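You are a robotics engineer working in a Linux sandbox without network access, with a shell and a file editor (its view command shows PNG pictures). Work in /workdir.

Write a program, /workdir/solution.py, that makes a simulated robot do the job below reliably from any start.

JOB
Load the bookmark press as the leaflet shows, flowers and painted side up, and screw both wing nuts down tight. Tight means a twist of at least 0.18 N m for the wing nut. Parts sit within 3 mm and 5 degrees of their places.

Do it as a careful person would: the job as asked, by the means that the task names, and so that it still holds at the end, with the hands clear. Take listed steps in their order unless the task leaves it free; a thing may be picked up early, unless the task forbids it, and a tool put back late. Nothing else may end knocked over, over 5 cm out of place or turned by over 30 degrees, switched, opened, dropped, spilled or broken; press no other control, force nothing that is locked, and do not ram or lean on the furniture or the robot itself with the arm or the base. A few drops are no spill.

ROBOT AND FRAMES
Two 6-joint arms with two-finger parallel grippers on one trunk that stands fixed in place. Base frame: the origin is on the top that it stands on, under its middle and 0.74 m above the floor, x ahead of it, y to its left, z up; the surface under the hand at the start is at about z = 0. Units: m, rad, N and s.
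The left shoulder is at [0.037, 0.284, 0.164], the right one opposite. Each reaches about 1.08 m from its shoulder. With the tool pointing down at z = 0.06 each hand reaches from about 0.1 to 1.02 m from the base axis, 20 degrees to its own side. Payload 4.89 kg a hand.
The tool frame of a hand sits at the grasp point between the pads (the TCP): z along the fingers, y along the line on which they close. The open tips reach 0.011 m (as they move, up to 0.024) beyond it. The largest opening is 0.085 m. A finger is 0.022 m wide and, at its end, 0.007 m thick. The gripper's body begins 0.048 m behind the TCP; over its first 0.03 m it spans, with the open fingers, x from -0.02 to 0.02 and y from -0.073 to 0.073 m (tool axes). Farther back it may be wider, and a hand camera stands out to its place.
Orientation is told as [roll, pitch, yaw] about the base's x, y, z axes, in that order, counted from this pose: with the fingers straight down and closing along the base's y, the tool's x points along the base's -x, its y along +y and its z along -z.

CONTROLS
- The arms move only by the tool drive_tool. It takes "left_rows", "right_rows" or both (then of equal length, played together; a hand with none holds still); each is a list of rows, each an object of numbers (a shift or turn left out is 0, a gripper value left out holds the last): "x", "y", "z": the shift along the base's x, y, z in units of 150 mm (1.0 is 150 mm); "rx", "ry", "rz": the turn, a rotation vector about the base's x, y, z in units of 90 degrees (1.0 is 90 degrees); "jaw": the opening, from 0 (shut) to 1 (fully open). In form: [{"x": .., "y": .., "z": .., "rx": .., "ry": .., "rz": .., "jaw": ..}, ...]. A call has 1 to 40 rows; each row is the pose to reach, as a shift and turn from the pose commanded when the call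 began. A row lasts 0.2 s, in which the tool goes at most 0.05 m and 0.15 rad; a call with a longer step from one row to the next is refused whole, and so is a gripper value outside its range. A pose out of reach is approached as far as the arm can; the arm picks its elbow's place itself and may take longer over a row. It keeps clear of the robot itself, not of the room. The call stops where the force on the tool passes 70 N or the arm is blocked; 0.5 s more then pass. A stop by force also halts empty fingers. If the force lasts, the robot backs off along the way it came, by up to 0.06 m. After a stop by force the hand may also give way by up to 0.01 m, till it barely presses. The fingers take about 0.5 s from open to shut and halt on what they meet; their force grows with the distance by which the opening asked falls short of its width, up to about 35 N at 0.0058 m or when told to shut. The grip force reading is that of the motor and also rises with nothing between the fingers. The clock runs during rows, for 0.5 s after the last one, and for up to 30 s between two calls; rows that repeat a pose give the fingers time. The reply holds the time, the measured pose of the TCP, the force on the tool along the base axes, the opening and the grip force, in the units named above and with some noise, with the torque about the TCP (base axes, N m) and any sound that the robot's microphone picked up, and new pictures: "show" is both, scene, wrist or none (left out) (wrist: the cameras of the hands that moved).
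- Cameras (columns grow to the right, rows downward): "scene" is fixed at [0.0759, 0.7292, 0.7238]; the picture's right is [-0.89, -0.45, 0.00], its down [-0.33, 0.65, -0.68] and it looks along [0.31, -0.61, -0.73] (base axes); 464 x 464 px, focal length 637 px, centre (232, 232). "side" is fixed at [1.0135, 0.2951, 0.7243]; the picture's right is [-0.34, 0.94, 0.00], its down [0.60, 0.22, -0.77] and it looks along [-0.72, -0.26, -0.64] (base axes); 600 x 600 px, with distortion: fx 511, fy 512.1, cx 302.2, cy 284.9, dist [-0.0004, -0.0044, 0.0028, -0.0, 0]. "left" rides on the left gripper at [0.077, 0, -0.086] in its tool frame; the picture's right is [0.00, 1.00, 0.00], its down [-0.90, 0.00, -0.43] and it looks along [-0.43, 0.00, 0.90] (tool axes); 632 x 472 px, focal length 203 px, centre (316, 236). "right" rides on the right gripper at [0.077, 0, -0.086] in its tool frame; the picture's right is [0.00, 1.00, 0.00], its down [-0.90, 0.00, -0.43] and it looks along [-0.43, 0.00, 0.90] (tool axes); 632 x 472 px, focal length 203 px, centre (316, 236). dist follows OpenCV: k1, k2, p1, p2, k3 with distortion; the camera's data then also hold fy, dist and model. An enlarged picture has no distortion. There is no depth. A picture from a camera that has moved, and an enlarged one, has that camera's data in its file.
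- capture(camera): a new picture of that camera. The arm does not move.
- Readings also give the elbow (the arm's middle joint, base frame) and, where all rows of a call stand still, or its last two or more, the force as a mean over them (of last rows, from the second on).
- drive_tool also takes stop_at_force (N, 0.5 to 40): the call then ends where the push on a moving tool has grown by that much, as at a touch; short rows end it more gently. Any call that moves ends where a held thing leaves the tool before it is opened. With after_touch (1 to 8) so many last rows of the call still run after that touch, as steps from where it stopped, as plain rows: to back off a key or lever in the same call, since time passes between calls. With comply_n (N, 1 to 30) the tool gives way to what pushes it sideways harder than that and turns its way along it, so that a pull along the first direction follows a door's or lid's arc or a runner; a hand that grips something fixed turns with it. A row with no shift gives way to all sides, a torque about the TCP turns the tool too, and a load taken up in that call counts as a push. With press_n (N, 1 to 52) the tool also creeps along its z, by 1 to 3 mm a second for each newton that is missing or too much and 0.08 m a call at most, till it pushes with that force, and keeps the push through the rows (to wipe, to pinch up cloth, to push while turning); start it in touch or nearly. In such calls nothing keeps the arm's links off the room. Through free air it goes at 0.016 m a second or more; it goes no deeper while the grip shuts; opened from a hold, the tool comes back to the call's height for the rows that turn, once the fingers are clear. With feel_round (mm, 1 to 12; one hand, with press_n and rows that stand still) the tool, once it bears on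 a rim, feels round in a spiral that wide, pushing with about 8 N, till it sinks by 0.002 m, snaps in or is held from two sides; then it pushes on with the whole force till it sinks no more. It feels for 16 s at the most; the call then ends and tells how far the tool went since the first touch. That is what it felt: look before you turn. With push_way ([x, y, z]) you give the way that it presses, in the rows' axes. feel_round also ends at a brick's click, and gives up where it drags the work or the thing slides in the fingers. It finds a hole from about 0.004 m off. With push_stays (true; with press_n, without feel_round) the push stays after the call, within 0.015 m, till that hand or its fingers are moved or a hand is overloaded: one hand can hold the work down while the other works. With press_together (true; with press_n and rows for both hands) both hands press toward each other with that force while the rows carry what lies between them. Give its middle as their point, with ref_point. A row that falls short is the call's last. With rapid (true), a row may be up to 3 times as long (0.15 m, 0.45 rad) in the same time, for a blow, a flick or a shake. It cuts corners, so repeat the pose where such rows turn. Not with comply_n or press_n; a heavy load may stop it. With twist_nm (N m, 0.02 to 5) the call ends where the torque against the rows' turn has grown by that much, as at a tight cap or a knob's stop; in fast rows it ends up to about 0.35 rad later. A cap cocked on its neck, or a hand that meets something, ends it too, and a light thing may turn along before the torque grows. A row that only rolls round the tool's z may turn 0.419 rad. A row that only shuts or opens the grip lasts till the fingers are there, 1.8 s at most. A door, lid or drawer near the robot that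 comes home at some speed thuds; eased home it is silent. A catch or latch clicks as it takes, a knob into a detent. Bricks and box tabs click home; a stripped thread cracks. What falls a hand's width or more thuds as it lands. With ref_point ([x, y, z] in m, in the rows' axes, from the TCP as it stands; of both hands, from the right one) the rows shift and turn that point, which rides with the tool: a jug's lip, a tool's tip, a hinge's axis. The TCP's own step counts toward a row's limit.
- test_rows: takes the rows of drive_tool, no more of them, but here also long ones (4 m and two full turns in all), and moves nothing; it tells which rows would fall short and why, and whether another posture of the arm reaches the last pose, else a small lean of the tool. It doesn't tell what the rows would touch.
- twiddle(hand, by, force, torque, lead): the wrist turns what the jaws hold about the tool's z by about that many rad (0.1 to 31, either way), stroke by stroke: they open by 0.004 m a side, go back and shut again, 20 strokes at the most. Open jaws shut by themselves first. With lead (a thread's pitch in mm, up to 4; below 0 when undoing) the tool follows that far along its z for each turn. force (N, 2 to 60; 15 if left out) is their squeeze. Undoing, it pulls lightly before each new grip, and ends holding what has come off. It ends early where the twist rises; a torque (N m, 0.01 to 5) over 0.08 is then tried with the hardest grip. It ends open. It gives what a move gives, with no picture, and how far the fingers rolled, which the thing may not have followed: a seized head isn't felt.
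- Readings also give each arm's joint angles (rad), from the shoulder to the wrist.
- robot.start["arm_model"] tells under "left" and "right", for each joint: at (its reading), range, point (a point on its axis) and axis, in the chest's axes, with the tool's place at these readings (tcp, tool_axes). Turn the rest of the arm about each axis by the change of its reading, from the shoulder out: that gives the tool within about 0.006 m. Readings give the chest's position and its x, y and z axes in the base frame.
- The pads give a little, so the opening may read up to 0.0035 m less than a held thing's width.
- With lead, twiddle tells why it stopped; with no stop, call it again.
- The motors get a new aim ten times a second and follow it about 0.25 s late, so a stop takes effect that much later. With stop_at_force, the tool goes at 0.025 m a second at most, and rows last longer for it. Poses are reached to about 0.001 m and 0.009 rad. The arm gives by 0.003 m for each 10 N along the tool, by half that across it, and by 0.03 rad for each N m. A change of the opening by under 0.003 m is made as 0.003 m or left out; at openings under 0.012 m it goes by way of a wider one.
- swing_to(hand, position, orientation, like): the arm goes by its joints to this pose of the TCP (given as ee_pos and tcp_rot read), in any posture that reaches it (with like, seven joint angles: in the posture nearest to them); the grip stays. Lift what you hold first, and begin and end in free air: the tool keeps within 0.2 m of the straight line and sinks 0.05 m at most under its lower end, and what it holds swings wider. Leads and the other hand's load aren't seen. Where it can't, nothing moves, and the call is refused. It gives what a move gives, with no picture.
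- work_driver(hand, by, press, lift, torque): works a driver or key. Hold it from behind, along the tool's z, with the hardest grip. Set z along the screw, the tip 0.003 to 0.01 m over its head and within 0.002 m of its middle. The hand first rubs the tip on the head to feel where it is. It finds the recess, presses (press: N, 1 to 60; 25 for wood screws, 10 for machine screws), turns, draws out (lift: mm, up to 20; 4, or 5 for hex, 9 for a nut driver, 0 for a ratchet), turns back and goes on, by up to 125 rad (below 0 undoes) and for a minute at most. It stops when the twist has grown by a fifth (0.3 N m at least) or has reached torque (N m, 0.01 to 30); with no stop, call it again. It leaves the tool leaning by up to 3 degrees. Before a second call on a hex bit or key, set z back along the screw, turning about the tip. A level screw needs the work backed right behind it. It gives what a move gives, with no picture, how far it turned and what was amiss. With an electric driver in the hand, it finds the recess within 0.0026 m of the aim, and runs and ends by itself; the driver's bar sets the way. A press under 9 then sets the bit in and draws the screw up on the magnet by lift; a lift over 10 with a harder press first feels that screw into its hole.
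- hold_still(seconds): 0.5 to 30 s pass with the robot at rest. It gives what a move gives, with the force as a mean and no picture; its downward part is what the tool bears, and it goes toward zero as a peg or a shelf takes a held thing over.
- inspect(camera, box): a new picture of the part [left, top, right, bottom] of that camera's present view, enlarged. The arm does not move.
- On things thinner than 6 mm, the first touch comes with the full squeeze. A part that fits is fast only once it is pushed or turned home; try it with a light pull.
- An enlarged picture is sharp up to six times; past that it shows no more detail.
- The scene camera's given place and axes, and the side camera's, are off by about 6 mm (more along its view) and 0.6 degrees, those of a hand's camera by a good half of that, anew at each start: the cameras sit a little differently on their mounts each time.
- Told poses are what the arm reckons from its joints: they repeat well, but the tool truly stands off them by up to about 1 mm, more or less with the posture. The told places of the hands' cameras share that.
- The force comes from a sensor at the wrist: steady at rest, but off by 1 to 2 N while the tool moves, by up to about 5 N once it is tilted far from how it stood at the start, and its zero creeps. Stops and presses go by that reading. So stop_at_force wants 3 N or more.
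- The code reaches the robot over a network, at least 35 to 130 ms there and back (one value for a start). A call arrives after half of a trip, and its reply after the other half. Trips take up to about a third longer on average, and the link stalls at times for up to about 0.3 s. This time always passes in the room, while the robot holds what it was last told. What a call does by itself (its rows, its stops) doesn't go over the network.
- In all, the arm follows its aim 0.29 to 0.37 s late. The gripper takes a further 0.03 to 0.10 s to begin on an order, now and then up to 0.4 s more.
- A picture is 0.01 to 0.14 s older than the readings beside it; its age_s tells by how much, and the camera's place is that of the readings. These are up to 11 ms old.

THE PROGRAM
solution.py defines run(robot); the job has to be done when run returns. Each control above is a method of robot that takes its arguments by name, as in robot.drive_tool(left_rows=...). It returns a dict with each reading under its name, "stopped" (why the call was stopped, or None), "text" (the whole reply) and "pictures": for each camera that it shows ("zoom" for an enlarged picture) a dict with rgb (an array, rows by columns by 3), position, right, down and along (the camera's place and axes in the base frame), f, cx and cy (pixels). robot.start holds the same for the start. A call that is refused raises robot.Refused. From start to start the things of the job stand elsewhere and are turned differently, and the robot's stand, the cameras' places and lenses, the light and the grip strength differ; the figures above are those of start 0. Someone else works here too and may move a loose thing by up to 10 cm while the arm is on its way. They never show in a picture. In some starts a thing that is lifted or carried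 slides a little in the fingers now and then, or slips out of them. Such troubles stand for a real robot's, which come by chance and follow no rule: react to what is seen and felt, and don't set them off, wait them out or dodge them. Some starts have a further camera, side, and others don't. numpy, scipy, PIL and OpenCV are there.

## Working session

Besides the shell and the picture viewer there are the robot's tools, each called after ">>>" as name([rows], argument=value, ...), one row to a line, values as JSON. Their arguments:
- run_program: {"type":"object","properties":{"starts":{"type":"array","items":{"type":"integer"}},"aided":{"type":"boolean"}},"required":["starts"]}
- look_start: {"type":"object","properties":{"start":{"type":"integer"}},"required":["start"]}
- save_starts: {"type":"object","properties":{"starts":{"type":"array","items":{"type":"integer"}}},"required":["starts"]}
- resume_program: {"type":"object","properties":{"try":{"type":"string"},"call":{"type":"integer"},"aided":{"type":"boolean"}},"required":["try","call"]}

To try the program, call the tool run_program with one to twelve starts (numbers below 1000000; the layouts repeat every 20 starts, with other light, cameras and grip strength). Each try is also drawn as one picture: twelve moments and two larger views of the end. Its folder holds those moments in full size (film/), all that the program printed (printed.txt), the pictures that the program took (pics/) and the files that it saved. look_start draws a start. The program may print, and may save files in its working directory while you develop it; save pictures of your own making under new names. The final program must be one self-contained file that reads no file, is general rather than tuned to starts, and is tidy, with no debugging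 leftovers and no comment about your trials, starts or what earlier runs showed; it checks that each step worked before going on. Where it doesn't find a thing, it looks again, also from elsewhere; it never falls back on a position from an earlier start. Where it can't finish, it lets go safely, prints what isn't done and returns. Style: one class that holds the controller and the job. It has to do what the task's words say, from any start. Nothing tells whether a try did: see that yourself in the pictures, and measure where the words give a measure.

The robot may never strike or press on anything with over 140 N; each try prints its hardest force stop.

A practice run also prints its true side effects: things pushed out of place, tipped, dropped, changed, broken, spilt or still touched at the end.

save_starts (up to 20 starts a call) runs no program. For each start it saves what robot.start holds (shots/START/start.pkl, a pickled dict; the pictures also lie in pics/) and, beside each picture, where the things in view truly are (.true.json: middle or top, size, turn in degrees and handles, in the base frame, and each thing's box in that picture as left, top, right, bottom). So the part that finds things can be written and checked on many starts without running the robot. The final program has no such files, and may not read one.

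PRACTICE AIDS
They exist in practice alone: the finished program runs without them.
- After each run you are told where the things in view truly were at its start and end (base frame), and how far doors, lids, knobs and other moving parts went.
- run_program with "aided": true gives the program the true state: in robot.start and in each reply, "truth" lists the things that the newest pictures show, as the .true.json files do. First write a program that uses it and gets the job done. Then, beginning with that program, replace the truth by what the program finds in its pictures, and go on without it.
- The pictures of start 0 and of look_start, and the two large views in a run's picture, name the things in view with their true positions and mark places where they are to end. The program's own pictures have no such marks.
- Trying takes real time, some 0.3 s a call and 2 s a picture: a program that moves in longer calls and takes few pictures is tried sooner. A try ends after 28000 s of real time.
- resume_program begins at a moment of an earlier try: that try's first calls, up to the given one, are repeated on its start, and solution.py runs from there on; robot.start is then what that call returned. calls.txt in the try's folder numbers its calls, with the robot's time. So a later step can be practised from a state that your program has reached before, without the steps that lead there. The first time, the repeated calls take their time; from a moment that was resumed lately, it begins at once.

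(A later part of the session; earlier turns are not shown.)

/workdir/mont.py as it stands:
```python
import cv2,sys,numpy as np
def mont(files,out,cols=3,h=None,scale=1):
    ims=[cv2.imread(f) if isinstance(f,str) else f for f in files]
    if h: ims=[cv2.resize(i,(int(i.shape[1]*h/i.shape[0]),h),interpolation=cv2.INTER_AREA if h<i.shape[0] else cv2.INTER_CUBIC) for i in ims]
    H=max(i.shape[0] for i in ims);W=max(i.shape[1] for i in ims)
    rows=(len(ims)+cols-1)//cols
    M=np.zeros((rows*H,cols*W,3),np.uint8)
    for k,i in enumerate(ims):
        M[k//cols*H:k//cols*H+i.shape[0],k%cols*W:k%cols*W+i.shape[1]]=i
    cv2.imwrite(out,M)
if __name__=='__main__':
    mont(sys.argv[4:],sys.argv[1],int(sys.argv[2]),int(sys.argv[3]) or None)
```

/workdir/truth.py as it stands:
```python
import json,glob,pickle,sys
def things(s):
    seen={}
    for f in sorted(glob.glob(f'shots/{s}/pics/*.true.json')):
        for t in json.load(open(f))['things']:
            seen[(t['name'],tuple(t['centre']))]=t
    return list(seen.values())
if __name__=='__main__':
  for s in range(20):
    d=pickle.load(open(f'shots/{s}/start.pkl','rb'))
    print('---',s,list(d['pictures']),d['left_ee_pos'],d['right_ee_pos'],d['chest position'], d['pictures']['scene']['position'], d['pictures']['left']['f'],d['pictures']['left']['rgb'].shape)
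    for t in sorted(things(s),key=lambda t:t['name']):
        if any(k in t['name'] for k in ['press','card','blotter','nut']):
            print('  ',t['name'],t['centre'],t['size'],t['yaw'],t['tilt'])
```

View /workdir/v/a.png

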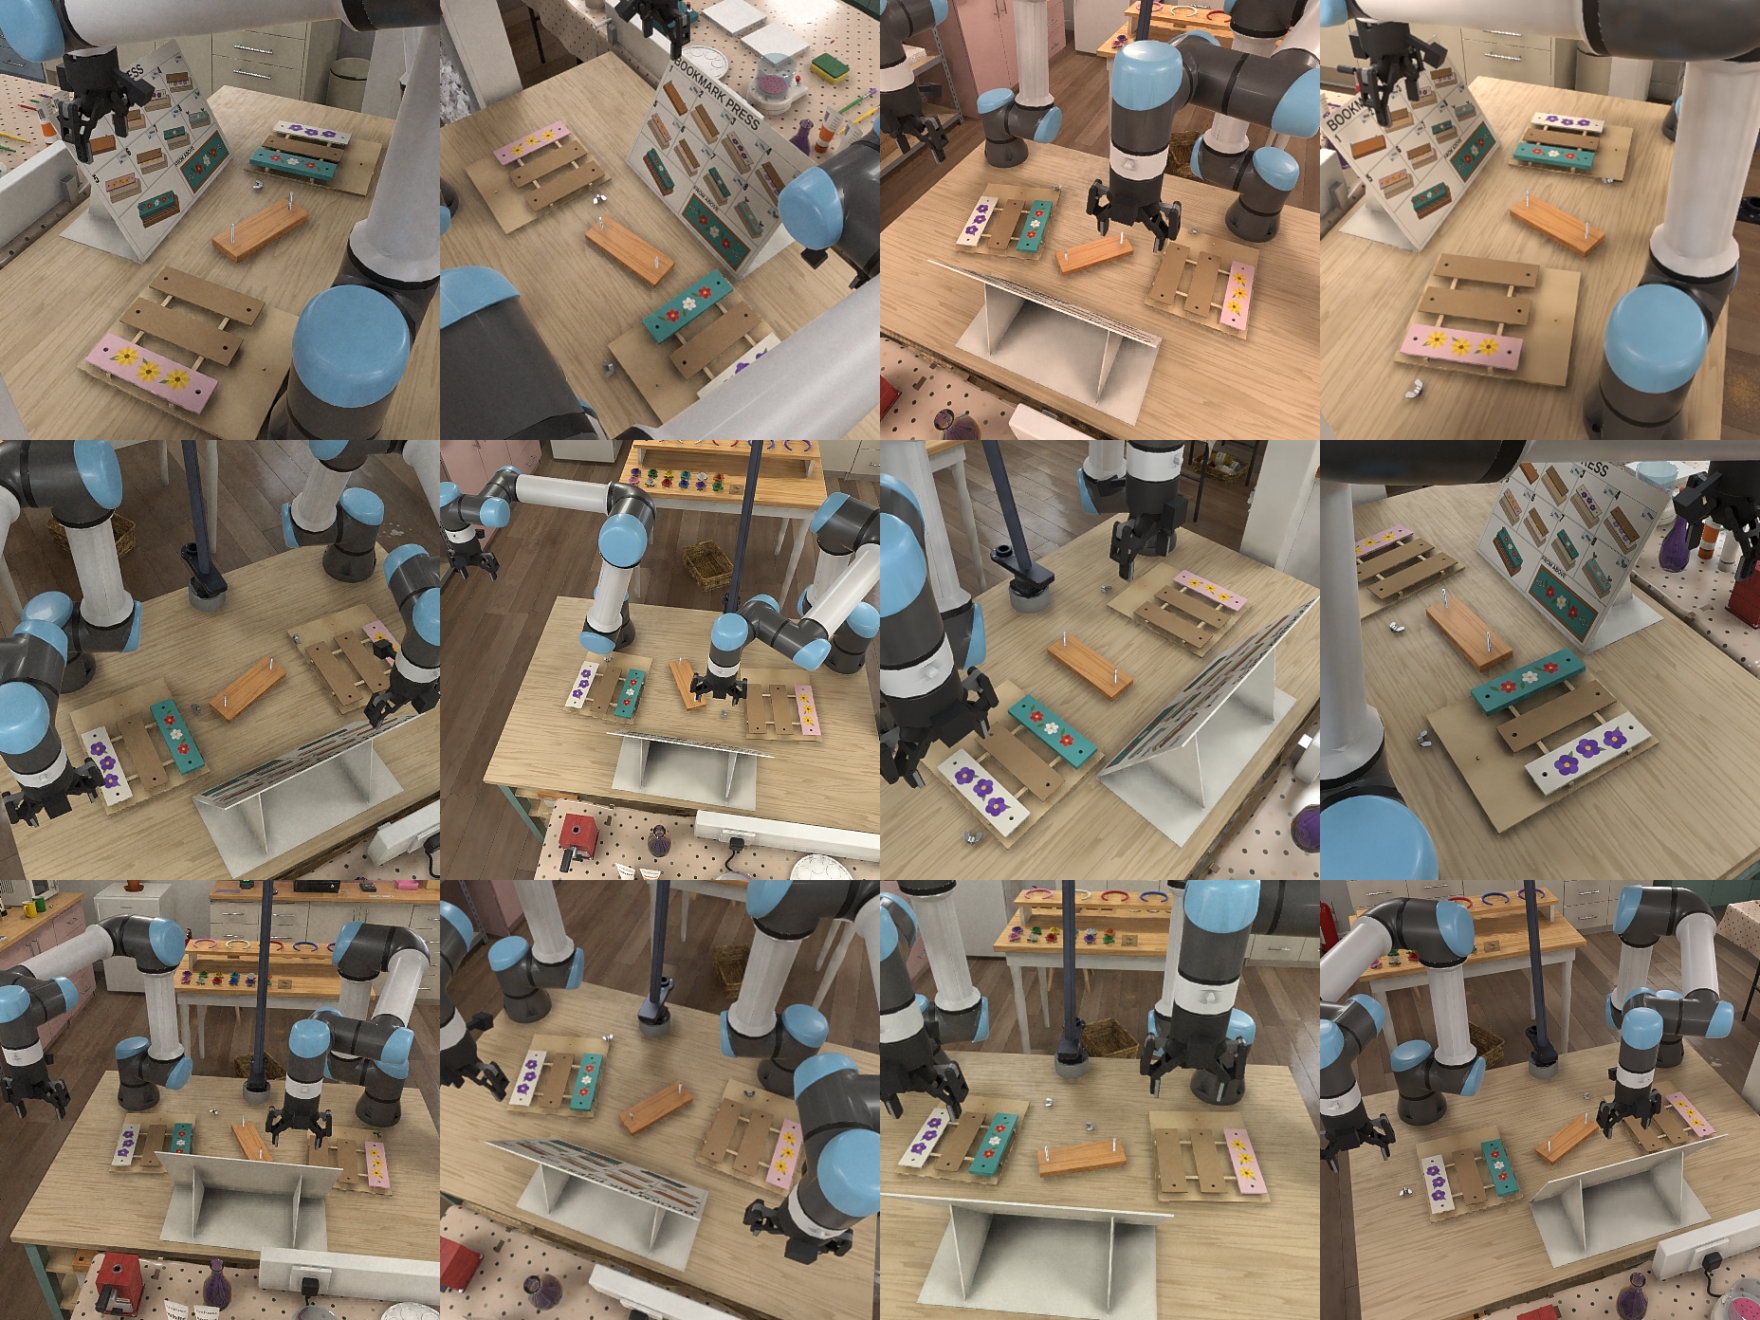

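```bash
cd /workdir; cat > lib0.py <<'E'
import numpy as np, cv2, pickle, time
from scipy.spatial.transform import Rotation as Rot
R0=np.diag([-1.,1,-1])
def rv(v): return Rot.from_rotvec(np.asarray(v,float)).as_matrix()
def rz(a): return rv([0,0,a])
def ry(a): return rv([0,a,0])
def rx(a): return rv([a,0,0])
def logR(R): return Rot.from_matrix(R).as_rotvec()
D=np.pi/180
class C:
    def __init__(s,robot):
        s.r=robot; s.last=robot.start; s.n=0
    def pose(s,h):
        return np.array(s.last[h+'_ee_pos'],float), Rot.from_euler('xyz',s.last[h+'_tcp_rot']).as_matrix()@R0
    def call(s,name,**k):
        r=getattr(s.r,name)(**k)
        if 'left_ee_pos' in r: s.last=r
        return r
    def rows(s,dp,dr,jaw=None,step=0.04,astep=0.13,n=None):
        n=n or max(1,int(np.ceil(max(np.linalg.norm(dp)/step,np.linalg.norm(dr)/astep))))
        out=[]
        for i in range(1,n+1):
            a=dp*i/n/0.15; b=dr*i/n/(np.pi/2)
            row=dict(x=float(a[0]),y=float(a[1]),z=float(a[2]),rx=float(b[0]),ry=float(b[1]),rz=float(b[2]))
            if jaw is not None: row['jaw']=float(jaw)
            out.append(row)
        return out
    def move(s,h,p=None,R=None,jaw=None,step=0.04,astep=0.13,hold=0,**k):
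        p0,Rc=s.pose(h)
        dp=np.zeros(3) if p is None else np.asarray(p,float)-p0
        dr=np.zeros(3) if R is None else logR(R@Rc.T)
        rows=s.rows(dp,dr,jaw,step,astep)
        rows+= [rows[-1]]*hold
        r=s.call('drive_tool',**{h+'_rows':rows},**k)
        if r['stopped']: print('STOP',r['stopped'])
        return r
    def save(s,name,pic):
        cv2.imwrite(name+'.png',pic['rgb'][...,::-1])
        pickle.dump({k:v for k,v in pic.items() if k!='rgb'},open(name+'.pkl','wb'))
    def cap(s,cam,name=None):
        r=s.call('capture',camera=cam); p=r['pictures'][cam]
        return p
    def zoom(s,cam,pt,pic,half):
        u=proj(pic,pt)
        r=s.call('inspect',camera=cam,box=[int(u[0]-half),int(u[1]-half),int(u[0]+half),int(u[1]+half)])
        return r['pictures']['zoom']
def proj(pic,X):
    d=np.asarray(X,float)-pic['position']
    z=d@pic['along']
    return np.stack([pic['cx']+pic['f']*(d@pic['right'])/z,pic['cy']+pic['f']*(d@pic['down'])/z],-1)
E
cat lib0.py > solution.py; cat >> solution.py <<'E'
def run(robot):
    c=C(robot)
    T={}
    for t in robot.start['truth']: T.setdefault(t['name'],[]).append(t)
    print(robot.start.keys())
    r=c.move('left',[0.36,0.2,0.3],ry(-35*D)@R0)
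    r=c.move('left',[0.40,0.02,0.24],ry(-35*D)@R0)
    print(r['text'])
    p=c.cap('left')
    r=c.call('inspect',camera='left',box=[160,100,470,330]); print(r['text'], r.keys()); print({k:v if k!='rgb' else v.shape for k,v in r['pictures']['zoom'].items()})
    r=c.move('left',[0.40,0.02,0.24],ry(-20*D)@R0)
    p=c.cap('left')
    for pt in ([0.62,0.12,0.18],[0.62,-0.1,0.18],[0.57,0.12,0.08],[0.57,-0.1,0.08]):
        z=c.zoom('left',pt,p,70)
        print({k:v if k!='rgb' else v.shape for k,v in z.items()})
    r=c.move('left',[0.40,0.14,0.16],R0)
    r=c.move('left',[0.48,0.139,0.08],R0)
    p=c.cap('left')
    z=c.zoom('left',[0.48,0.139,0.007],p,35)
    r=c.move('left',[0.43,0.139,0.08],rz(90*D)@R0)
    p=c.cap('left')
    z=c.zoom('left',[0.48,0.139,0.007],p,35)
    z=c.zoom('left',[0.395,0.067,0.04],p,60)
    r=c.move('left',[0.35,0.335,0.1],R0)
    p=c.cap('left')
    z=c.zoom('left',[0.42,0.326,0.02],p,40)
    z=c.zoom('left',[0.275,0.343,0.02],p,70)
    print(r['text'])
E
```

```text
(no output)
```

>>> run_program(starts=[0], aided=true)

```text
start 0: the program ran to its end; ended at 16 s after 22 calls; force stops 0; side effects: none; picture: runs/002_start0/film.png
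truly, at the start (base frame, m): bookmark press base middle [0.322, 0.044, 0.031], turned 18.0 degrees; corrugated card middle [0.337, 0.252, 0.021], turned -7.0 degrees; pansy blotter middle [0.345, -0.341, 0.022], turned -2.0 degrees; corrugated card middle [0.349, -0.257, 0.021], turned -2.0 degrees; daisy blotter middle [0.358, 0.419, 0.022], turned -7.0 degrees; corrugated card middle [0.348, 0.335, 0.021], turned -7.0 degrees; painted press board middle [0.352, -0.173, 0.025], turned -2.0 degrees; wing nut middle [0.48, 0.139, 0.007], turned -33.0 degrees; wing nut middle [0.472, -0.039, 0.007], turned -117.0 degrees; bookmark press leaflet middle [0.614, 0.014, 0.133], turned -91.0 degrees; blotter rest board middle [0.316, -0.256, 0.01], turned -92.0 degrees; card rest board middle [0.315, 0.34, 0.01], turned -97.0 degrees; brush washer plug middle [0.824, 0.2, 0.06], turned 90.0 degrees; bud vase middle [0.85, 0.0, 0.067], turned 0.0 degrees; lantern base middle [0.632, -0.36, -0.163], turned -90.0 degrees; paint tube middle [0.94, -0.07, 0.064], turned 80.0 degrees
truly, at the end (base frame, m): bookmark press base middle [0.322, 0.044, 0.031], turned 18.0 degrees; corrugated card middle [0.337, 0.252, 0.021], turned -7.0 degrees; pansy blotter middle [0.345, -0.341, 0.022], turned -2.0 degrees; corrugated card middle [0.349, -0.257, 0.021], turned -2.0 degrees; daisy blotter middle [0.358, 0.419, 0.022], turned -7.0 degrees; corrugated card middle [0.348, 0.335, 0.021], turned -7.0 degrees; painted press board middle [0.352, -0.173, 0.025], turned -2.0 degrees; wing nut middle [0.48, 0.139, 0.007], turned -33.0 degrees; wing nut middle [0.472, -0.039, 0.007], turned -117.0 degrees; card rest board middle [0.315, 0.34, 0.01], turned -97.0 degrees; bookmark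 press leaflet middle [0.614, 0.014, 0.133], turned -91.0 degrees; blotter rest board middle [0.316, -0.256, 0.01], turned -92.0 degrees; pencil sharpener crank middle [0.937, -0.21, 0.119], turned to -0.0 degrees (shut 0.0, open 360.0); bud vase middle [0.85, 0.0, 0.067], turned 0.0 degrees; lantern base middle [0.632, -0.36, -0.163], turned -90.0 degrees; paint tube middle [0.94, -0.07, 0.064], turned 80.0 degrees
truly, parts that move: pencil sharpener crank turns from 0 (shut) to 360 (open) degrees: -0 at the start, -0 to -0 on the way, -0 at the end
les: [0.08, 0.126, 0.0, 1.658, 1.784, 1.571, 0.08]
right_elbow: [0.1121, -0.409, 0.586]
left joints allow a turn about the tool's z of: [3.665, -2.269]
chest position: [-0.0001, 0.0001, 0.1638]
chest axes: [[1.0, -0.0001, 0.0], [0.0001, 1.0, 0.0], [0.0, 0.0, 1.0]]
2.04 times; it has an f, cx and cy of its own dict_keys(['stopped', 'text', '2.04 times; it has an f, cx and cy of its own', 'truth', 'pictures'])
{'position': array([0.2871, 0.0191, 0.2663]), 'right': array([-2.2e-03,  1.0e+00,  2.0e-04]), 'down': array([0.4969, 0.0009, 0.8678]), 'along': array([ 0.8678,  0.002 , -0.4969]), 'f': 414.3, 'cx': 318.0, 'cy': 278.8, 'age_s': 0.047, 'rgb': (472, 632, 3)}
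{'position': array([0.2987, 0.0199, 0.2945]), 'right': array([-5.e-04,  1.e+00,  3.e-04]), 'down': array([0.703 , 0.    , 0.7112]), 'along': array([ 7.112e-01,  6.000e-04, -7.030e-01]), 'f': 685.1, 'cx': 96.9, 'cy': -80.9, 'age_s': 0.017, 'rgb': (472, 632, 3)}
{'position': array([0.2988, 0.0199, 0.2945]), 'right': array([-5.e-04,  1.e+00,  3.e-04]), 'down': array([7.030e-01, 1.000e-04, 7.112e-01]), 'along': array([ 7.112e-01,  6.000e-04, -7.030e-01]), 'f': 685.1, 'cx': 582.3, 'cy': -80.9, 'age_s': 0.027, 'rgb': (472, 632, 3)}
{'position': array([0.2988, 0.0199, 0.2944]), 'right': array([-6.e-04,  1.e+00,  4.e-04]), 'down': array([7.030e-01, 1.000e-04, 7.112e-01]), 'along': array([ 7.112e-01,  6.000e-04, -7.030e-01]), 'f': 685.1, 'cx': 117.1, 'cy': 161.8, 'age_s': 0.026, 'rgb': (472, 632, 3)}
{'position': array([0.2988, 0.0199, 0.2944]), 'right': array([-6.e-04,  1.e+00,  4.e-04]), 'down': array([0.703 , 0.    , 0.7112]), 'along': array([ 7.112e-01,  7.000e-04, -7.030e-01]), 'f': 685.1, 'cx': 558.7, 'cy': 161.8, 'age_s': 0.036, 'rgb': (472, 632, 3)}
clock: 15.4
left_ee_pos: [0.3495, 0.3344, 0.1006]
left_tcp_rot: [-0.003, -0.004, -0.002]
left_ft_force: [0.2, -0.4, -0.1]
left_moment: [0.07, 0.04, 0.01]
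left_grip_width: 0.0852
left_grasp_force: 0.0
left_joint angles: [-0.176, -0.38, 0.0, 2.536, 2.159, 1.567, -0.176]
left_elbow: [-0.0941, 0.3849, 0.5588]
right_ee_pos: [0.5838, -0.2431, 0.2605]
right_tcp_rot: [0.0, 0.0, 0.0]
right_ft_force: [0.2, -0.1, -0.4]
right_moment: [0.01, 0.03, 0.0]
right_grip_width: 0.0852
right_grasp_force: 0.0
right_joint angles: [0.08, 0.126, 0.0, 1.658, 1.784, 1.571, 0.08]
right_elbow: [0.1129, -0.4089, 0.5859]
left joints allow a turn about the tool's z of: [2.793, -3.142]
chest position: [-0.0001, 0.0002, 0.1638]
chest axes: [[1.0, 0.0, 0.0], [0.0, 1.0, 0.0], [0.0, 0.0, 1.0]]
```

```bash
cd /workdir; ls runs/002_start0 runs/002_start0/pics; cat runs/002_start0/calls.txt | cut -c1-200; head -30 runs/002_start0/printed.txt
```

```text
runs/002_start0:
calls.txt
film
film.png
pics
printed.txt
solution.py

runs/002_start0/pics:
000_left.json
000_left.png
000_right.json
000_right.png
000_scene.json
000_scene.png
000_side.json
000_side.png
003_left.json
003_left.png
004_zoom.json
004_zoom.png
006_left.json
006_left.png
008_zoom.json
008_zoom.png
009_zoom.json
009_zoom.png
010_zoom.json
010_zoom.png
011_zoom.json
011_zoom.png
014_left.json
014_left.png
015_zoom.json
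015_zoom.png
018_left.json
018_left.png
019_zoom.json
019_zoom.png
020_zoom.json
020_zoom.png
022_left.json
022_left.png
023_zoom.json
023_zoom.png
024_zoom.json
024_zoom.png
1 1.7 s drive_tool
2 3.5 s drive_tool
3 3.6 s capture
4 3.8 s inspect
5 5.0 s drive_tool
6 5.1 s capture
7 5.2 s inspect
8 5.3 s inspect
9 5.4 s inspect
10 5.5 s inspect
11 7.0 s drive_tool
12 8.3 s drive_tool
13 8.4 s capture
14 8.5 s inspect
15 11.8 s drive_tool
16 11.9 s capture
17 12.0 s inspect
18 12.1 s inspect
19 15.4 s drive_tool
20 15.5 s capture
21 15.6 s inspect
22 15.7 s inspect
dict_keys(['stopped', 'text', 'clock', 'left_ee_pos', 'left_tcp_rot', 'left_ft_force', 'left_moment', 'left_grip_width', 'left_grasp_force', 'left_joint angles', 'left_elbow', 'right_ee_pos', 'right_tcp_rot', 'right_ft_force', 'right_moment', 'right_grip_width', 'right_grasp_force', 'right_joint angles', 'right_elbow', 'chest position', 'chest axes', 'truth', 'pictures', 'arm_model'])
clock: 3.5
left_ee_pos: [0.3999, 0.0193, 0.2398]
left_tcp_rot: [0.002, -0.608, 0.002]
left_ft_force: [-1.0, 0.2, 0.0]
left_moment: [-0.02, -0.12, 0.04]
left_grip_width: 0.0852
left_grasp_force: 0.0
left_joint angles: [0.801, -0.005, 0.0, 2.093, 2.536, 1.995, 0.705]
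left_elbow: [0.0541, 0.4169, 0.5889]
right_ee_pos: [0.5838, -0.2435, 0.2605]
right_tcp_rot: [0.0, 0.0, 0.0]
right_ft_force: [0.3, -0.4, -0.1]
right_moment: [0.06, 0.04, 0.0]
right_grip_width: 0.0852
right_grasp_force: 0.0
right_joint angles: [0.08, 0.126, 0.0, 1.658, 1.784, 1.571, 0.08]
right_elbow: [0.1121, -0.409, 0.586]
left joints allow a turn about the tool's z of: [3.665, -2.269]
chest position: [-0.0001, 0.0001, 0.1638]
chest axes: [[1.0, -0.0001, 0.0], [0.0001, 1.0, 0.0], [0.0, 0.0, 1.0]]
2.04 times; it has an f, cx and cy of its own dict_keys(['stopped', 'text', '2.04 times; it has an f, cx and cy of its own', 'truth', 'pictures'])
{'position': array([0.2871, 0.0191, 0.2663]), 'right': array([-2.2e-03,  1.0e+00,  2.0e-04]), 'down': array([0.4969, 0.0009, 0.8678]), 'along': array([ 0.8678,  0.002 , -0.4969]), 'f': 414.3, 'cx': 318.0, 'cy': 278.8, 'age_s': 0.047, 'rgb': (472, 632, 3)}
{'position': array([0.2987, 0.0199, 0.2945]), 'right': array([-5.e-04,  1.e+00,  3.e-04]), 'down': array([0.703 , 0.    , 0.7112]), 'along': array([ 7.112e-01,  6.000e-04, -7.030e-01]), 'f': 685.1, 'cx': 96.9, 'cy': -80.9, 'age_s': 0.017, 'rgb': (472, 632, 3)}
{'position': array([0.2988, 0.0199, 0.2945]), 'right': array([-5.e-04,  1.e+00,  3.e-04]), 'down': array([7.030e-01, 1.000e-04, 7.112e-01]), 'along': array([ 7.112e-01,  6.000e-04, -7.030e-01]), 'f': 685.1, 'cx': 582.3, 'cy': -80.9, 'age_s': 0.027, 'rgb': (472, 632, 3)}
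{'position': array([0.2988, 0.0199, 0.2944]), 'right': array([-6.e-04,  1.e+00,  4.e-04]), 'down': array([7.030e-01, 1.000e-04, 7.112e-01]), 'along': array([ 7.112e-01,  6.000e-04, -7.030e-01]), 'f': 685.1, 'cx': 117.1, 'cy': 161.8, 'age_s': 0.026, 'rgb': (472, 632, 3)}
{'position': array([0.2988, 0.0199, 0.2944]), 'right': array([-6.e-04,  1.e+00,  4.e-04]), 'down': array([0.703 , 0.    , 0.7112]), 'along': array([ 7.112e-01,  7.000e-04, -7.030e-01]), 'f': 685.1, 'cx': 558.7, 'cy': 161.8, 'age_s': 0.036, 'rgb': (472, 632, 3)}
clock: 15.4
left_ee_pos: [0.3495, 0.3344, 0.1006]
left_tcp_rot: [-0.003, -0.004, -0.002]
```

```bash
cd /workdir; P=runs/002_start0/pics; python3 - <<'E'
import cv2
from mont import mont
P='runs/002_start0/pics/'
mont([cv2.rotate(cv2.imread(P+f'{n}_zoom.png'),cv2.ROTATE_180) for n in ['008','009','010','011']],'v/a.png',2)
mont([P+n+'.png' for n in ['014_left','015_zoom','018_left','019_zoom','020_zoom','022_left','023_zoom','024_zoom']],'v/b.png',3)
E
```

```text
(no output)
```

View /workdir/v/a.png

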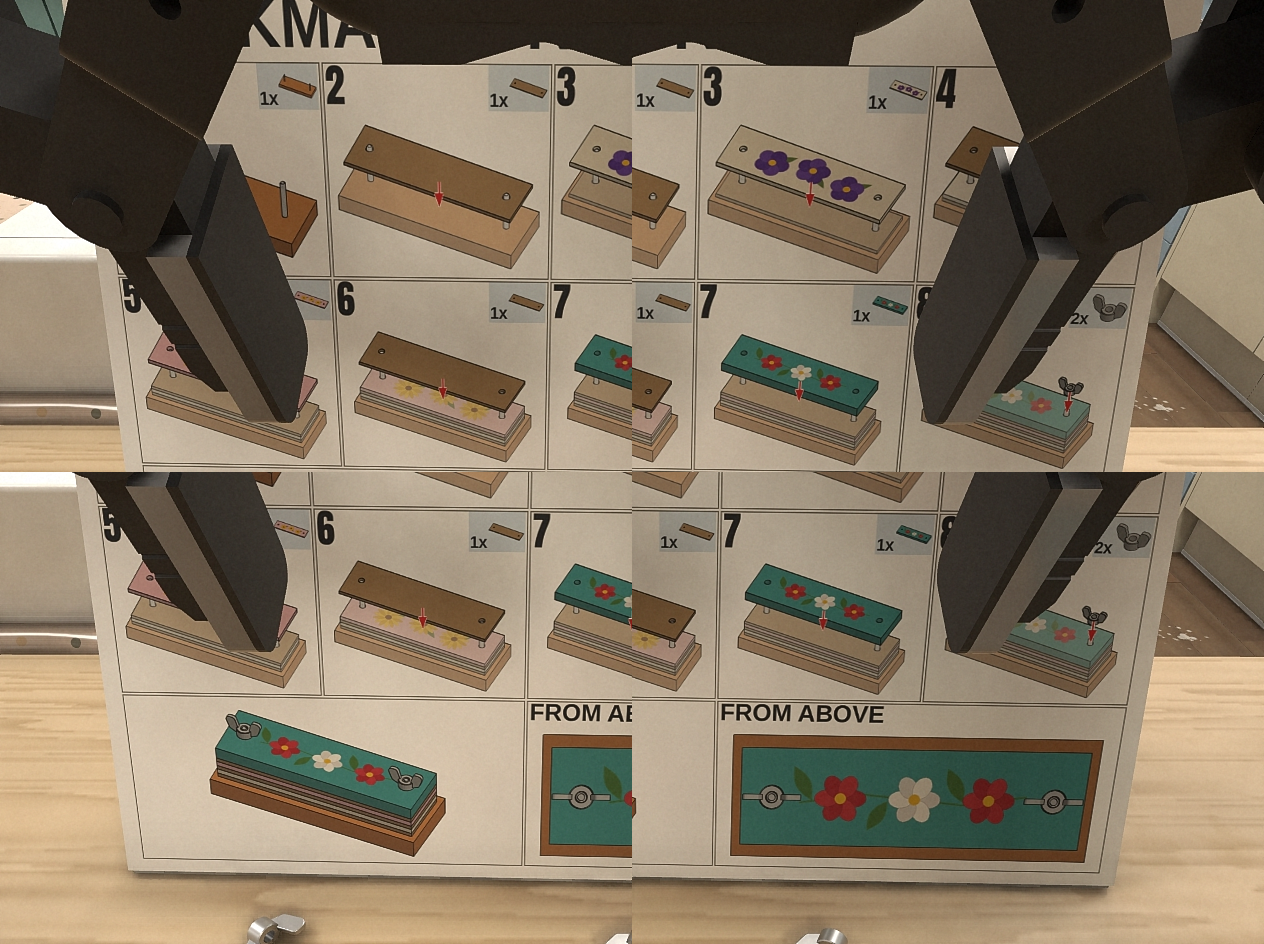

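View /workdir/v/b.png

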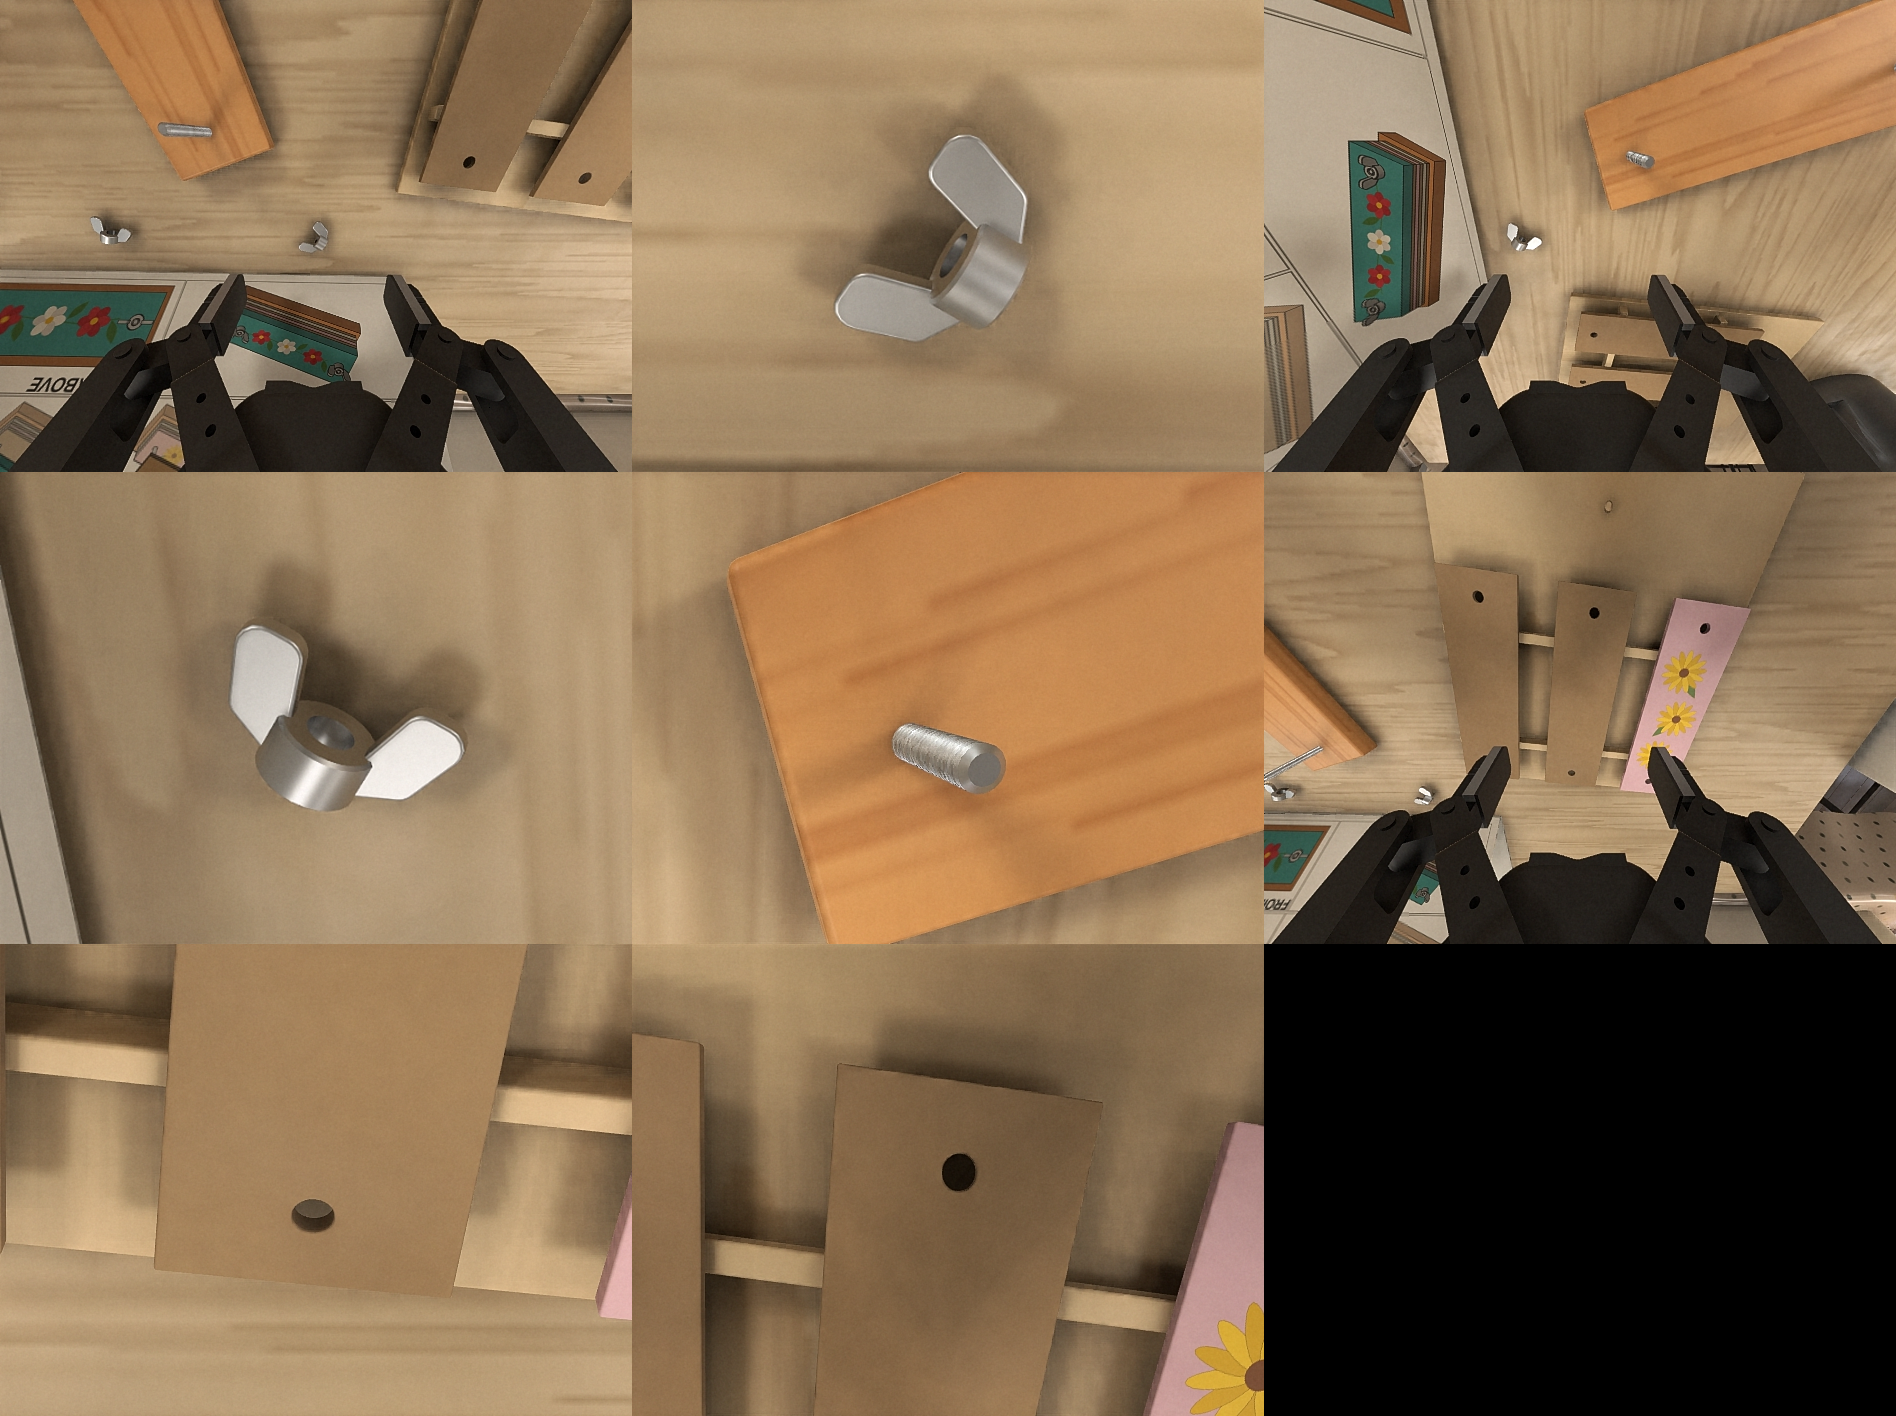

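```bash
cd /workdir; cat > leaf.py <<'E'
import pickle,cv2,numpy as np
from truth import things
from lib0 import *
from mont import mont
out=[]
for s in range(20):
    d=pickle.load(open(f'shots/{s}/start.pkl','rb'))
    L=[t for t in things(s) if 'leaflet' in t['name']][0]
    c=np.array(L['centre']); a=(L['yaw']+90)*D
    R=rz(a)
    u,v=np.meshgrid(np.linspace(0.21,-0.21,420),np.linspace(1,0,300))
    P=np.stack([-0.0965+v*0.153,u,v*0.265],-1)@R.T+[c[0],c[1],0]
    acc=[];
    for cam in ['left','right','scene']:
        p=d['pictures'][cam]
        q=proj(p,P).astype(np.float32)
        im=cv2.remap(p['rgb'][...,::-1].copy(),q[...,0],q[...,1],cv2.INTER_CUBIC)
        acc.append(im)
    acc=acc[:2]
    best=max(acc,key=lambda i:(i[60:210].max(-1)>60).mean())
    cv2.putText(best,str(s),(5,290),0,1,(0,0,255),2)
    out.append(best)
mont(out,'v/a.png',4)
E
python3 leaf.py
cat lib0.py > solution.py; cat >> solution.py <<'E'
def things(r):
    T={}
    for t in r['truth']: T.setdefault(t['name'],[]).append(t)
    return T
def st(r,h):
    print(r['clock'],r['stopped'],r[h+'_ee_pos'],r[h+'_tcp_rot'],'F',r[h+'_ft_force'],'M',r[h+'_moment'],'w',r[h+'_grip_width'],r[h+'_grasp_force'],[l for l in r['text'].split('\n') if not l.startswith(('left_','right_','chest','clock'))])
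def run(robot):
    c=C(robot)
    T=things(robot.start)
    print(T['bookmark press base'],T['corrugated card'])
    h='left'
    c.move(h,[0.40,0.2,0.2],R0)
    c.move(h,[0.43,0.14,0.1],ry(0)@R0)
    for w in (0.085,0.07,0.056,0.032,0.01,0.0):
        st(c.move(h,[0.40,0.15,0.035],rz(80*D)@R0,jaw=w/0.085,hold=3),h)
        st(c.move(h,[0.40,0.15,0.0],None,stop_at_force=4,step=0.002),h)
        st(c.call('hold_still',seconds=0.5),h)
        c.move(h,[0.40,0.15,0.035])
    c.move(h,[0.40,0.15,0.1])
    card=[t for t in T['corrugated card'] if abs(t['centre'][1]-0.252)<0.01][0]
    R=rz(card['yaw']*D)@R0; p=np.array(card['centre'])-R[:,0]*0.015
    c.move(h,[p[0],p[1],0.09],R,jaw=0.85)
    st(c.move(h,[p[0],p[1],0.036],R),h)
    st(c.move(h,[p[0],p[1],0.036],R),h)
    c.cap(h)
    st(c.move(h,jaw=0.054/0.085,hold=3),h)
    st(c.move(h,jaw=0.050/0.085,hold=3),h)
    c.cap(h)
    st(c.move(h,[p[0],p[1],0.1],R),h)
    pic=c.cap(h); 
    b=T['bookmark press base'][0]
    R=rz(b['yaw']*D)@R0; p=np.array(b['centre'])-R[:,0]*0.015
    st(c.move(h,[p[0],p[1],0.1],R),h)
    st(c.move(h,[p[0],p[1],0.084],R),h)
    st(c.move(h,[p[0],p[1],0.084],R),h)
    pic=c.cap(h); 
    for s in (-1,1): c.zoom(h,np.array([*b['centre'][:2],0.066])+s*0.08*R[:,0],pic,40)
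    r=c.call('capture',camera='side'); print(things(r)['corrugated card'])
    st(c.move(h,[p[0],p[1],0.042],None,stop_at_force=4,step=0.002),h)
    c.cap(h)
    st(c.move(h,jaw=0.8,hold=3),h)
    st(c.move(h,[p[0],p[1],0.11],R),h)
    c.cap(h)
    r=c.call('capture',camera='side'); print(things(r)['corrugated card'],things(r)['bookmark press base'])
E
```

```text
(no output)
```

View /workdir/v/a.png

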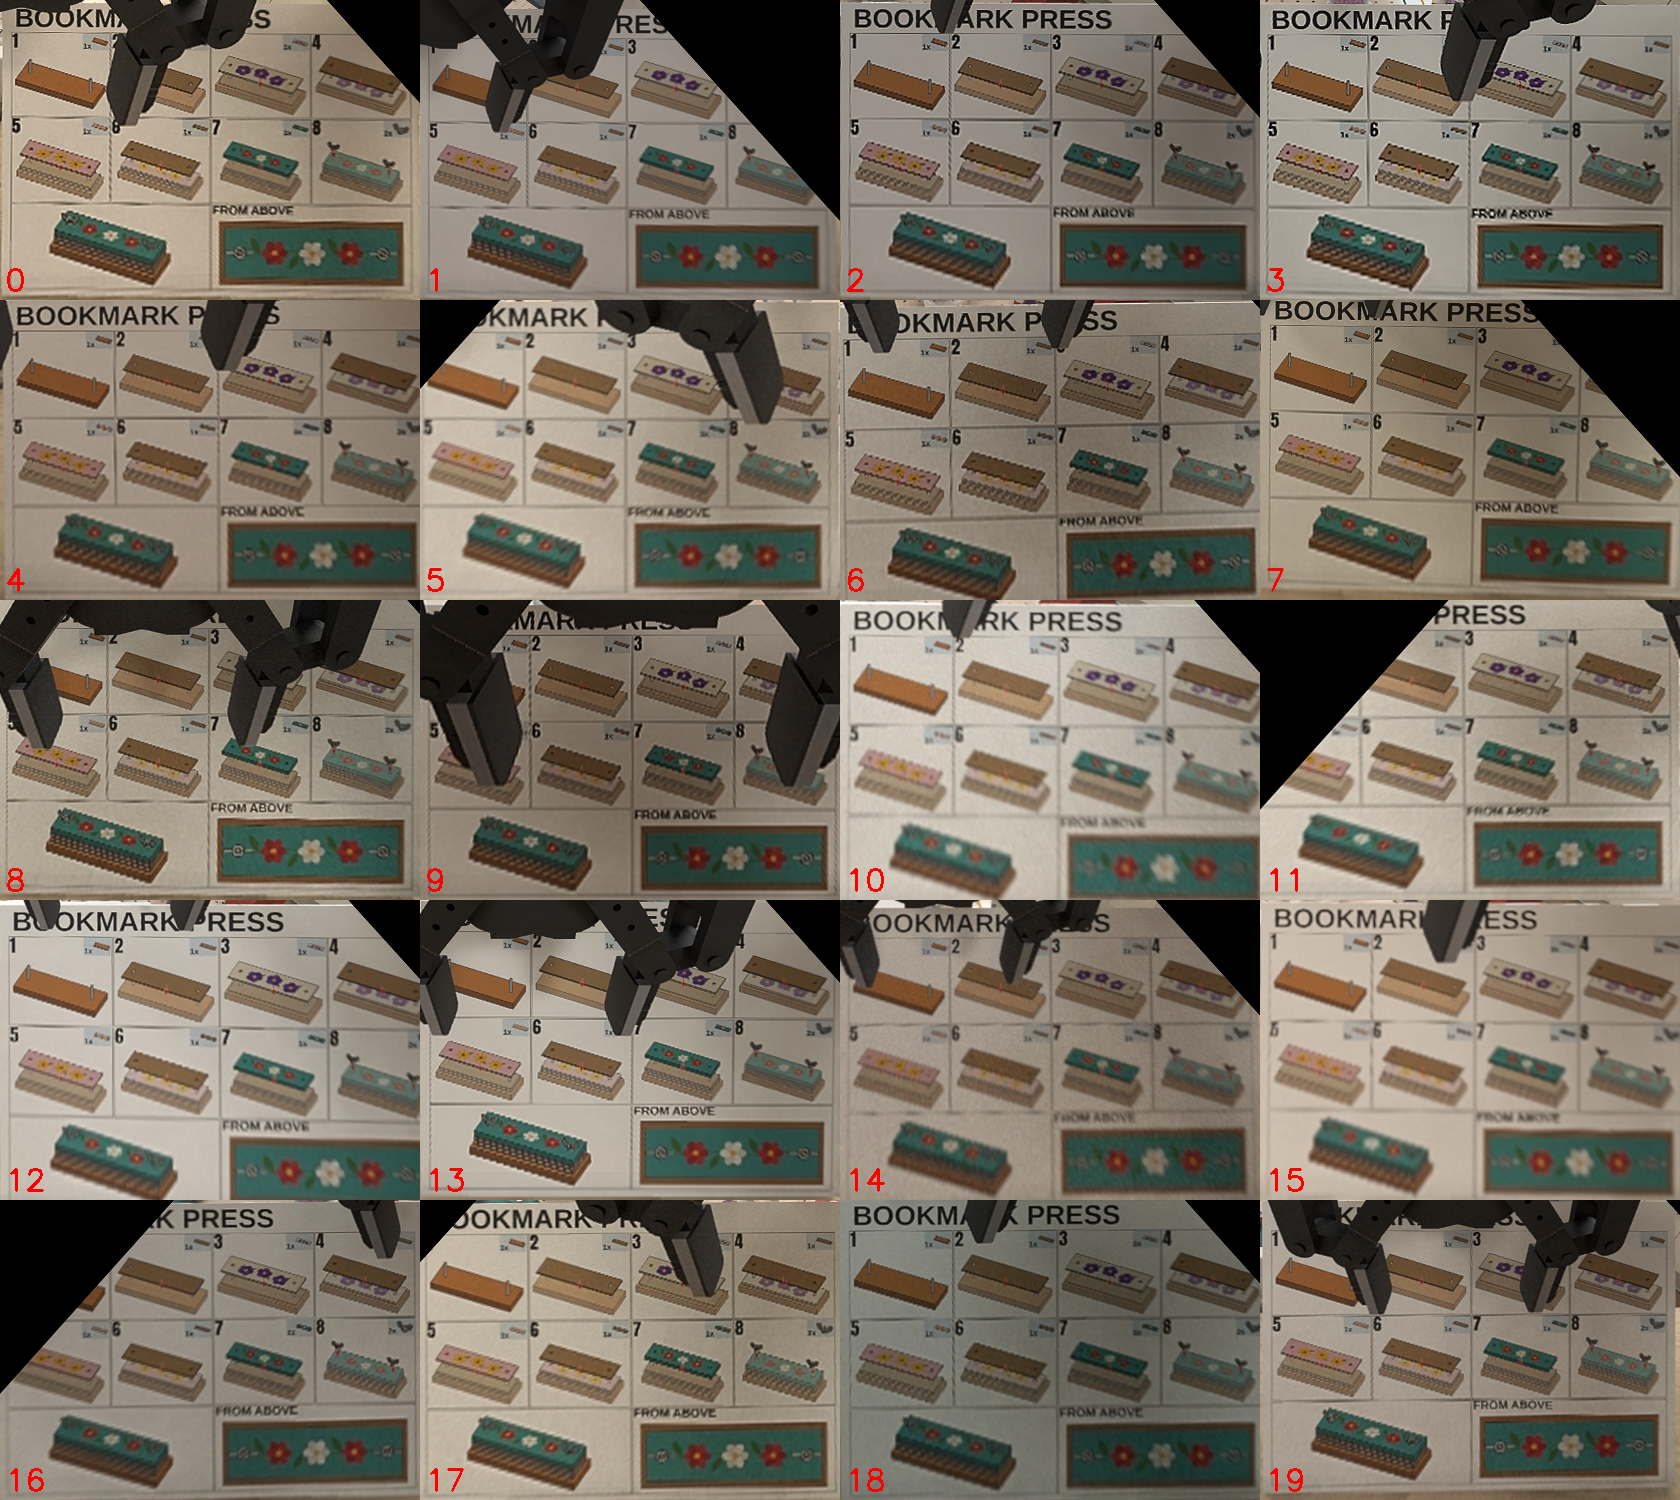

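>>> run_program(starts=[0], aided=true)

```text
start 0: the program ran to its end; ended at 65 s after 49 calls; force stops 0; side effects: none; picture: runs/003_start0/film.png
truly, at the start (base frame, m): bookmark press base middle [0.322, 0.044, 0.031], turned 18.0 degrees; corrugated card middle [0.337, 0.252, 0.021], turned -7.0 degrees; pansy blotter middle [0.345, -0.341, 0.022], turned -2.0 degrees; corrugated card middle [0.349, -0.257, 0.021], turned -2.0 degrees; daisy blotter middle [0.358, 0.419, 0.022], turned -7.0 degrees; corrugated card middle [0.348, 0.335, 0.021], turned -7.0 degrees; painted press board middle [0.352, -0.173, 0.025], turned -2.0 degrees; wing nut middle [0.48, 0.139, 0.007], turned -33.0 degrees; wing nut middle [0.472, -0.039, 0.007], turned -117.0 degrees; bookmark press leaflet middle [0.614, 0.014, 0.133], turned -91.0 degrees; blotter rest board middle [0.316, -0.256, 0.01], turned -92.0 degrees; card rest board middle [0.315, 0.34, 0.01], turned -97.0 degrees; brush washer plug middle [0.824, 0.2, 0.06], turned 90.0 degrees; bud vase middle [0.85, 0.0, 0.067], turned 0.0 degrees; lantern base middle [0.632, -0.36, -0.163], turned -90.0 degrees; paint tube middle [0.94, -0.07, 0.064], turned 80.0 degrees
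truly, at the end (base frame, m): bookmark press base middle [0.322, 0.044, 0.031], turned 18.0 degrees; corrugated card middle [0.323, 0.044, 0.022], turned 18.0 degrees; pansy blotter middle [0.345, -0.341, 0.022], turned -2.0 degrees; corrugated card middle [0.349, -0.257, 0.021], turned -2.0 degrees; daisy blotter middle [0.358, 0.419, 0.022], turned -7.0 degrees; corrugated card middle [0.348, 0.335, 0.021], turned -7.0 degrees; painted press board middle [0.352, -0.173, 0.025], turned -2.0 degrees; wing nut middle [0.48, 0.139, 0.007], turned -33.0 degrees; wing nut middle [0.472, -0.039, 0.007], turned -117.0 degrees; bookmark press leaflet middle [0.614, 0.014, 0.133], turned -91.0 degrees; card rest board middle [0.315, 0.34, 0.01], turned -97.0 degrees; blotter rest board middle [0.316, -0.256, 0.01], turned -92.0 degrees; pencil sharpener crank middle [0.937, -0.21, 0.119], turned to -0.0 degrees (shut 0.0, open 360.0); bud vase middle [0.85, 0.0, 0.067], turned 0.0 degrees; lantern base middle [0.632, -0.36, -0.163], turned -90.0 degrees; paint tube middle [0.94, -0.07, 0.064], turned 80.0 degrees
truly, parts that move: pencil sharpener crank turns from 0 (shut) to 360 (open) degrees: -0 at the start, -0 to -0 on the way, -0 at the end
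056 20.1 ["left joints allow a turn about the tool's z of: [2.967, -2.967]"]
51.4 None [0.3521, 0.25, 0.0354] [0.0, 0.004, -0.121] F [0.0, -0.4, 0.0] M [0.05, 0.02, 0.0] w 0.056 27.0 ["left joints allow a turn about the tool's z of: [2.967, -2.967]"]
52.6 None [0.3519, 0.2501, 0.0999] [0.0, 0.0, -0.12] F [0.1, -0.2, -0.3] M [0.04, 0.03, 0.0] w 0.056 26.9 ["left joints allow a turn about the tool's z of: [2.967, -2.967]"]
54.7 None [0.3355, 0.0483, 0.0997] [0.0, 0.0, 0.307] F [0.1, 0.0, 0.0] M [0.02, 0.03, 0.01] w 0.056 27.2 ["left joints allow a turn about the tool's z of: [4.014, -2.094]"]
55.6 None [0.3363, 0.0488, 0.0843] [0.0, 0.0, 0.316] F [-0.1, -0.1, 0.0] M [0.03, -0.01, 0.01] w 0.056 27.8 ["left joints allow a turn about the tool's z of: [4.014, -2.094]"]
56.5 None [0.3362, 0.0488, 0.0844] [0.0, 0.0, 0.316] F [-0.1, -0.2, -0.1] M [0.04, 0.0, 0.0] w 0.056 26.9 ["left joints allow a turn about the tool's z of: [4.014, -2.094]"]
[{'name': 'corrugated card', 'centre': [0.322, 0.044, 0.07], 'size': [0.19, 0.056, 0.004], 'yaw': 18.0, 'tilt': 0, 'foot_top_z': [0.068, 0.073]}, {'name': 'corrugated card', 'centre': [0.349, -0.257, 0.021], 'size': [0.19, 0.056, 0.004], 'yaw': -2.0, 'tilt': 0, 'foot_top_z': [0.019, 0.023]}, {'name': 'corrugated card', 'centre': [0.348, 0.335, 0.021], 'size': [0.19, 0.056, 0.004], 'yaw': -7.0, 'tilt': 0, 'foot_top_z': [0.019, 0.023]}]
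62.0 None [0.3365, 0.0489, 0.042] [0.0, 0.0, 0.316] F [-0.1, -0.3, 0.3] M [0.05, 0.0, 0.01] w 0.056 27.3 ["left joints allow a turn about the tool's z of: [4.014, -2.094]"]
63.8 None [0.3365, 0.0489, 0.042] [0.0, 0.0, 0.316] F [0.0, -0.7, 0.2] M [0.1, 0.02, 0.02] w 0.0676 0.1 ["left joints allow a turn about the tool's z of: [4.014, -2.094]"]
64.9 None [0.3372, 0.0484, 0.11] [-0.004, -0.002, 0.316] F [-0.1, 0.2, -0.2] M [-0.02, -0.01, -0.01] w 0.0676 0.2 ["left joints allow a turn about the tool's z of: [4.014, -2.094]"]
[{'name': 'corrugated card', 'centre': [0.323, 0.044, 0.022], 'size': [0.19, 0.056, 0.004], 'yaw': 18.0, 'tilt': 0, 'foot_top_z': [0.02, 0.024]}, {'name': 'corrugated card', 'centre': [0.349, -0.257, 0.021], 'size': [0.19, 0.056, 0.004], 'yaw': -2.0, 'tilt': 0, 'foot_top_z': [0.019, 0.023]}, {'name': 'corrugated card', 'centre': [0.348, 0.335, 0.021], 'size': [0.19, 0.056, 0.004], 'yaw': -7.0, 'tilt': 0, 'foot_top_z': [0.019, 0.023]}] [{'name': 'bookmark press base', 'centre': [0.322, 0.044, 0.031], 'size': [0.2, 0.07, 0.063], 'yaw': 18.0, 'tilt': 0, 'foot_top_z': [0.0, 0.063]}]
```

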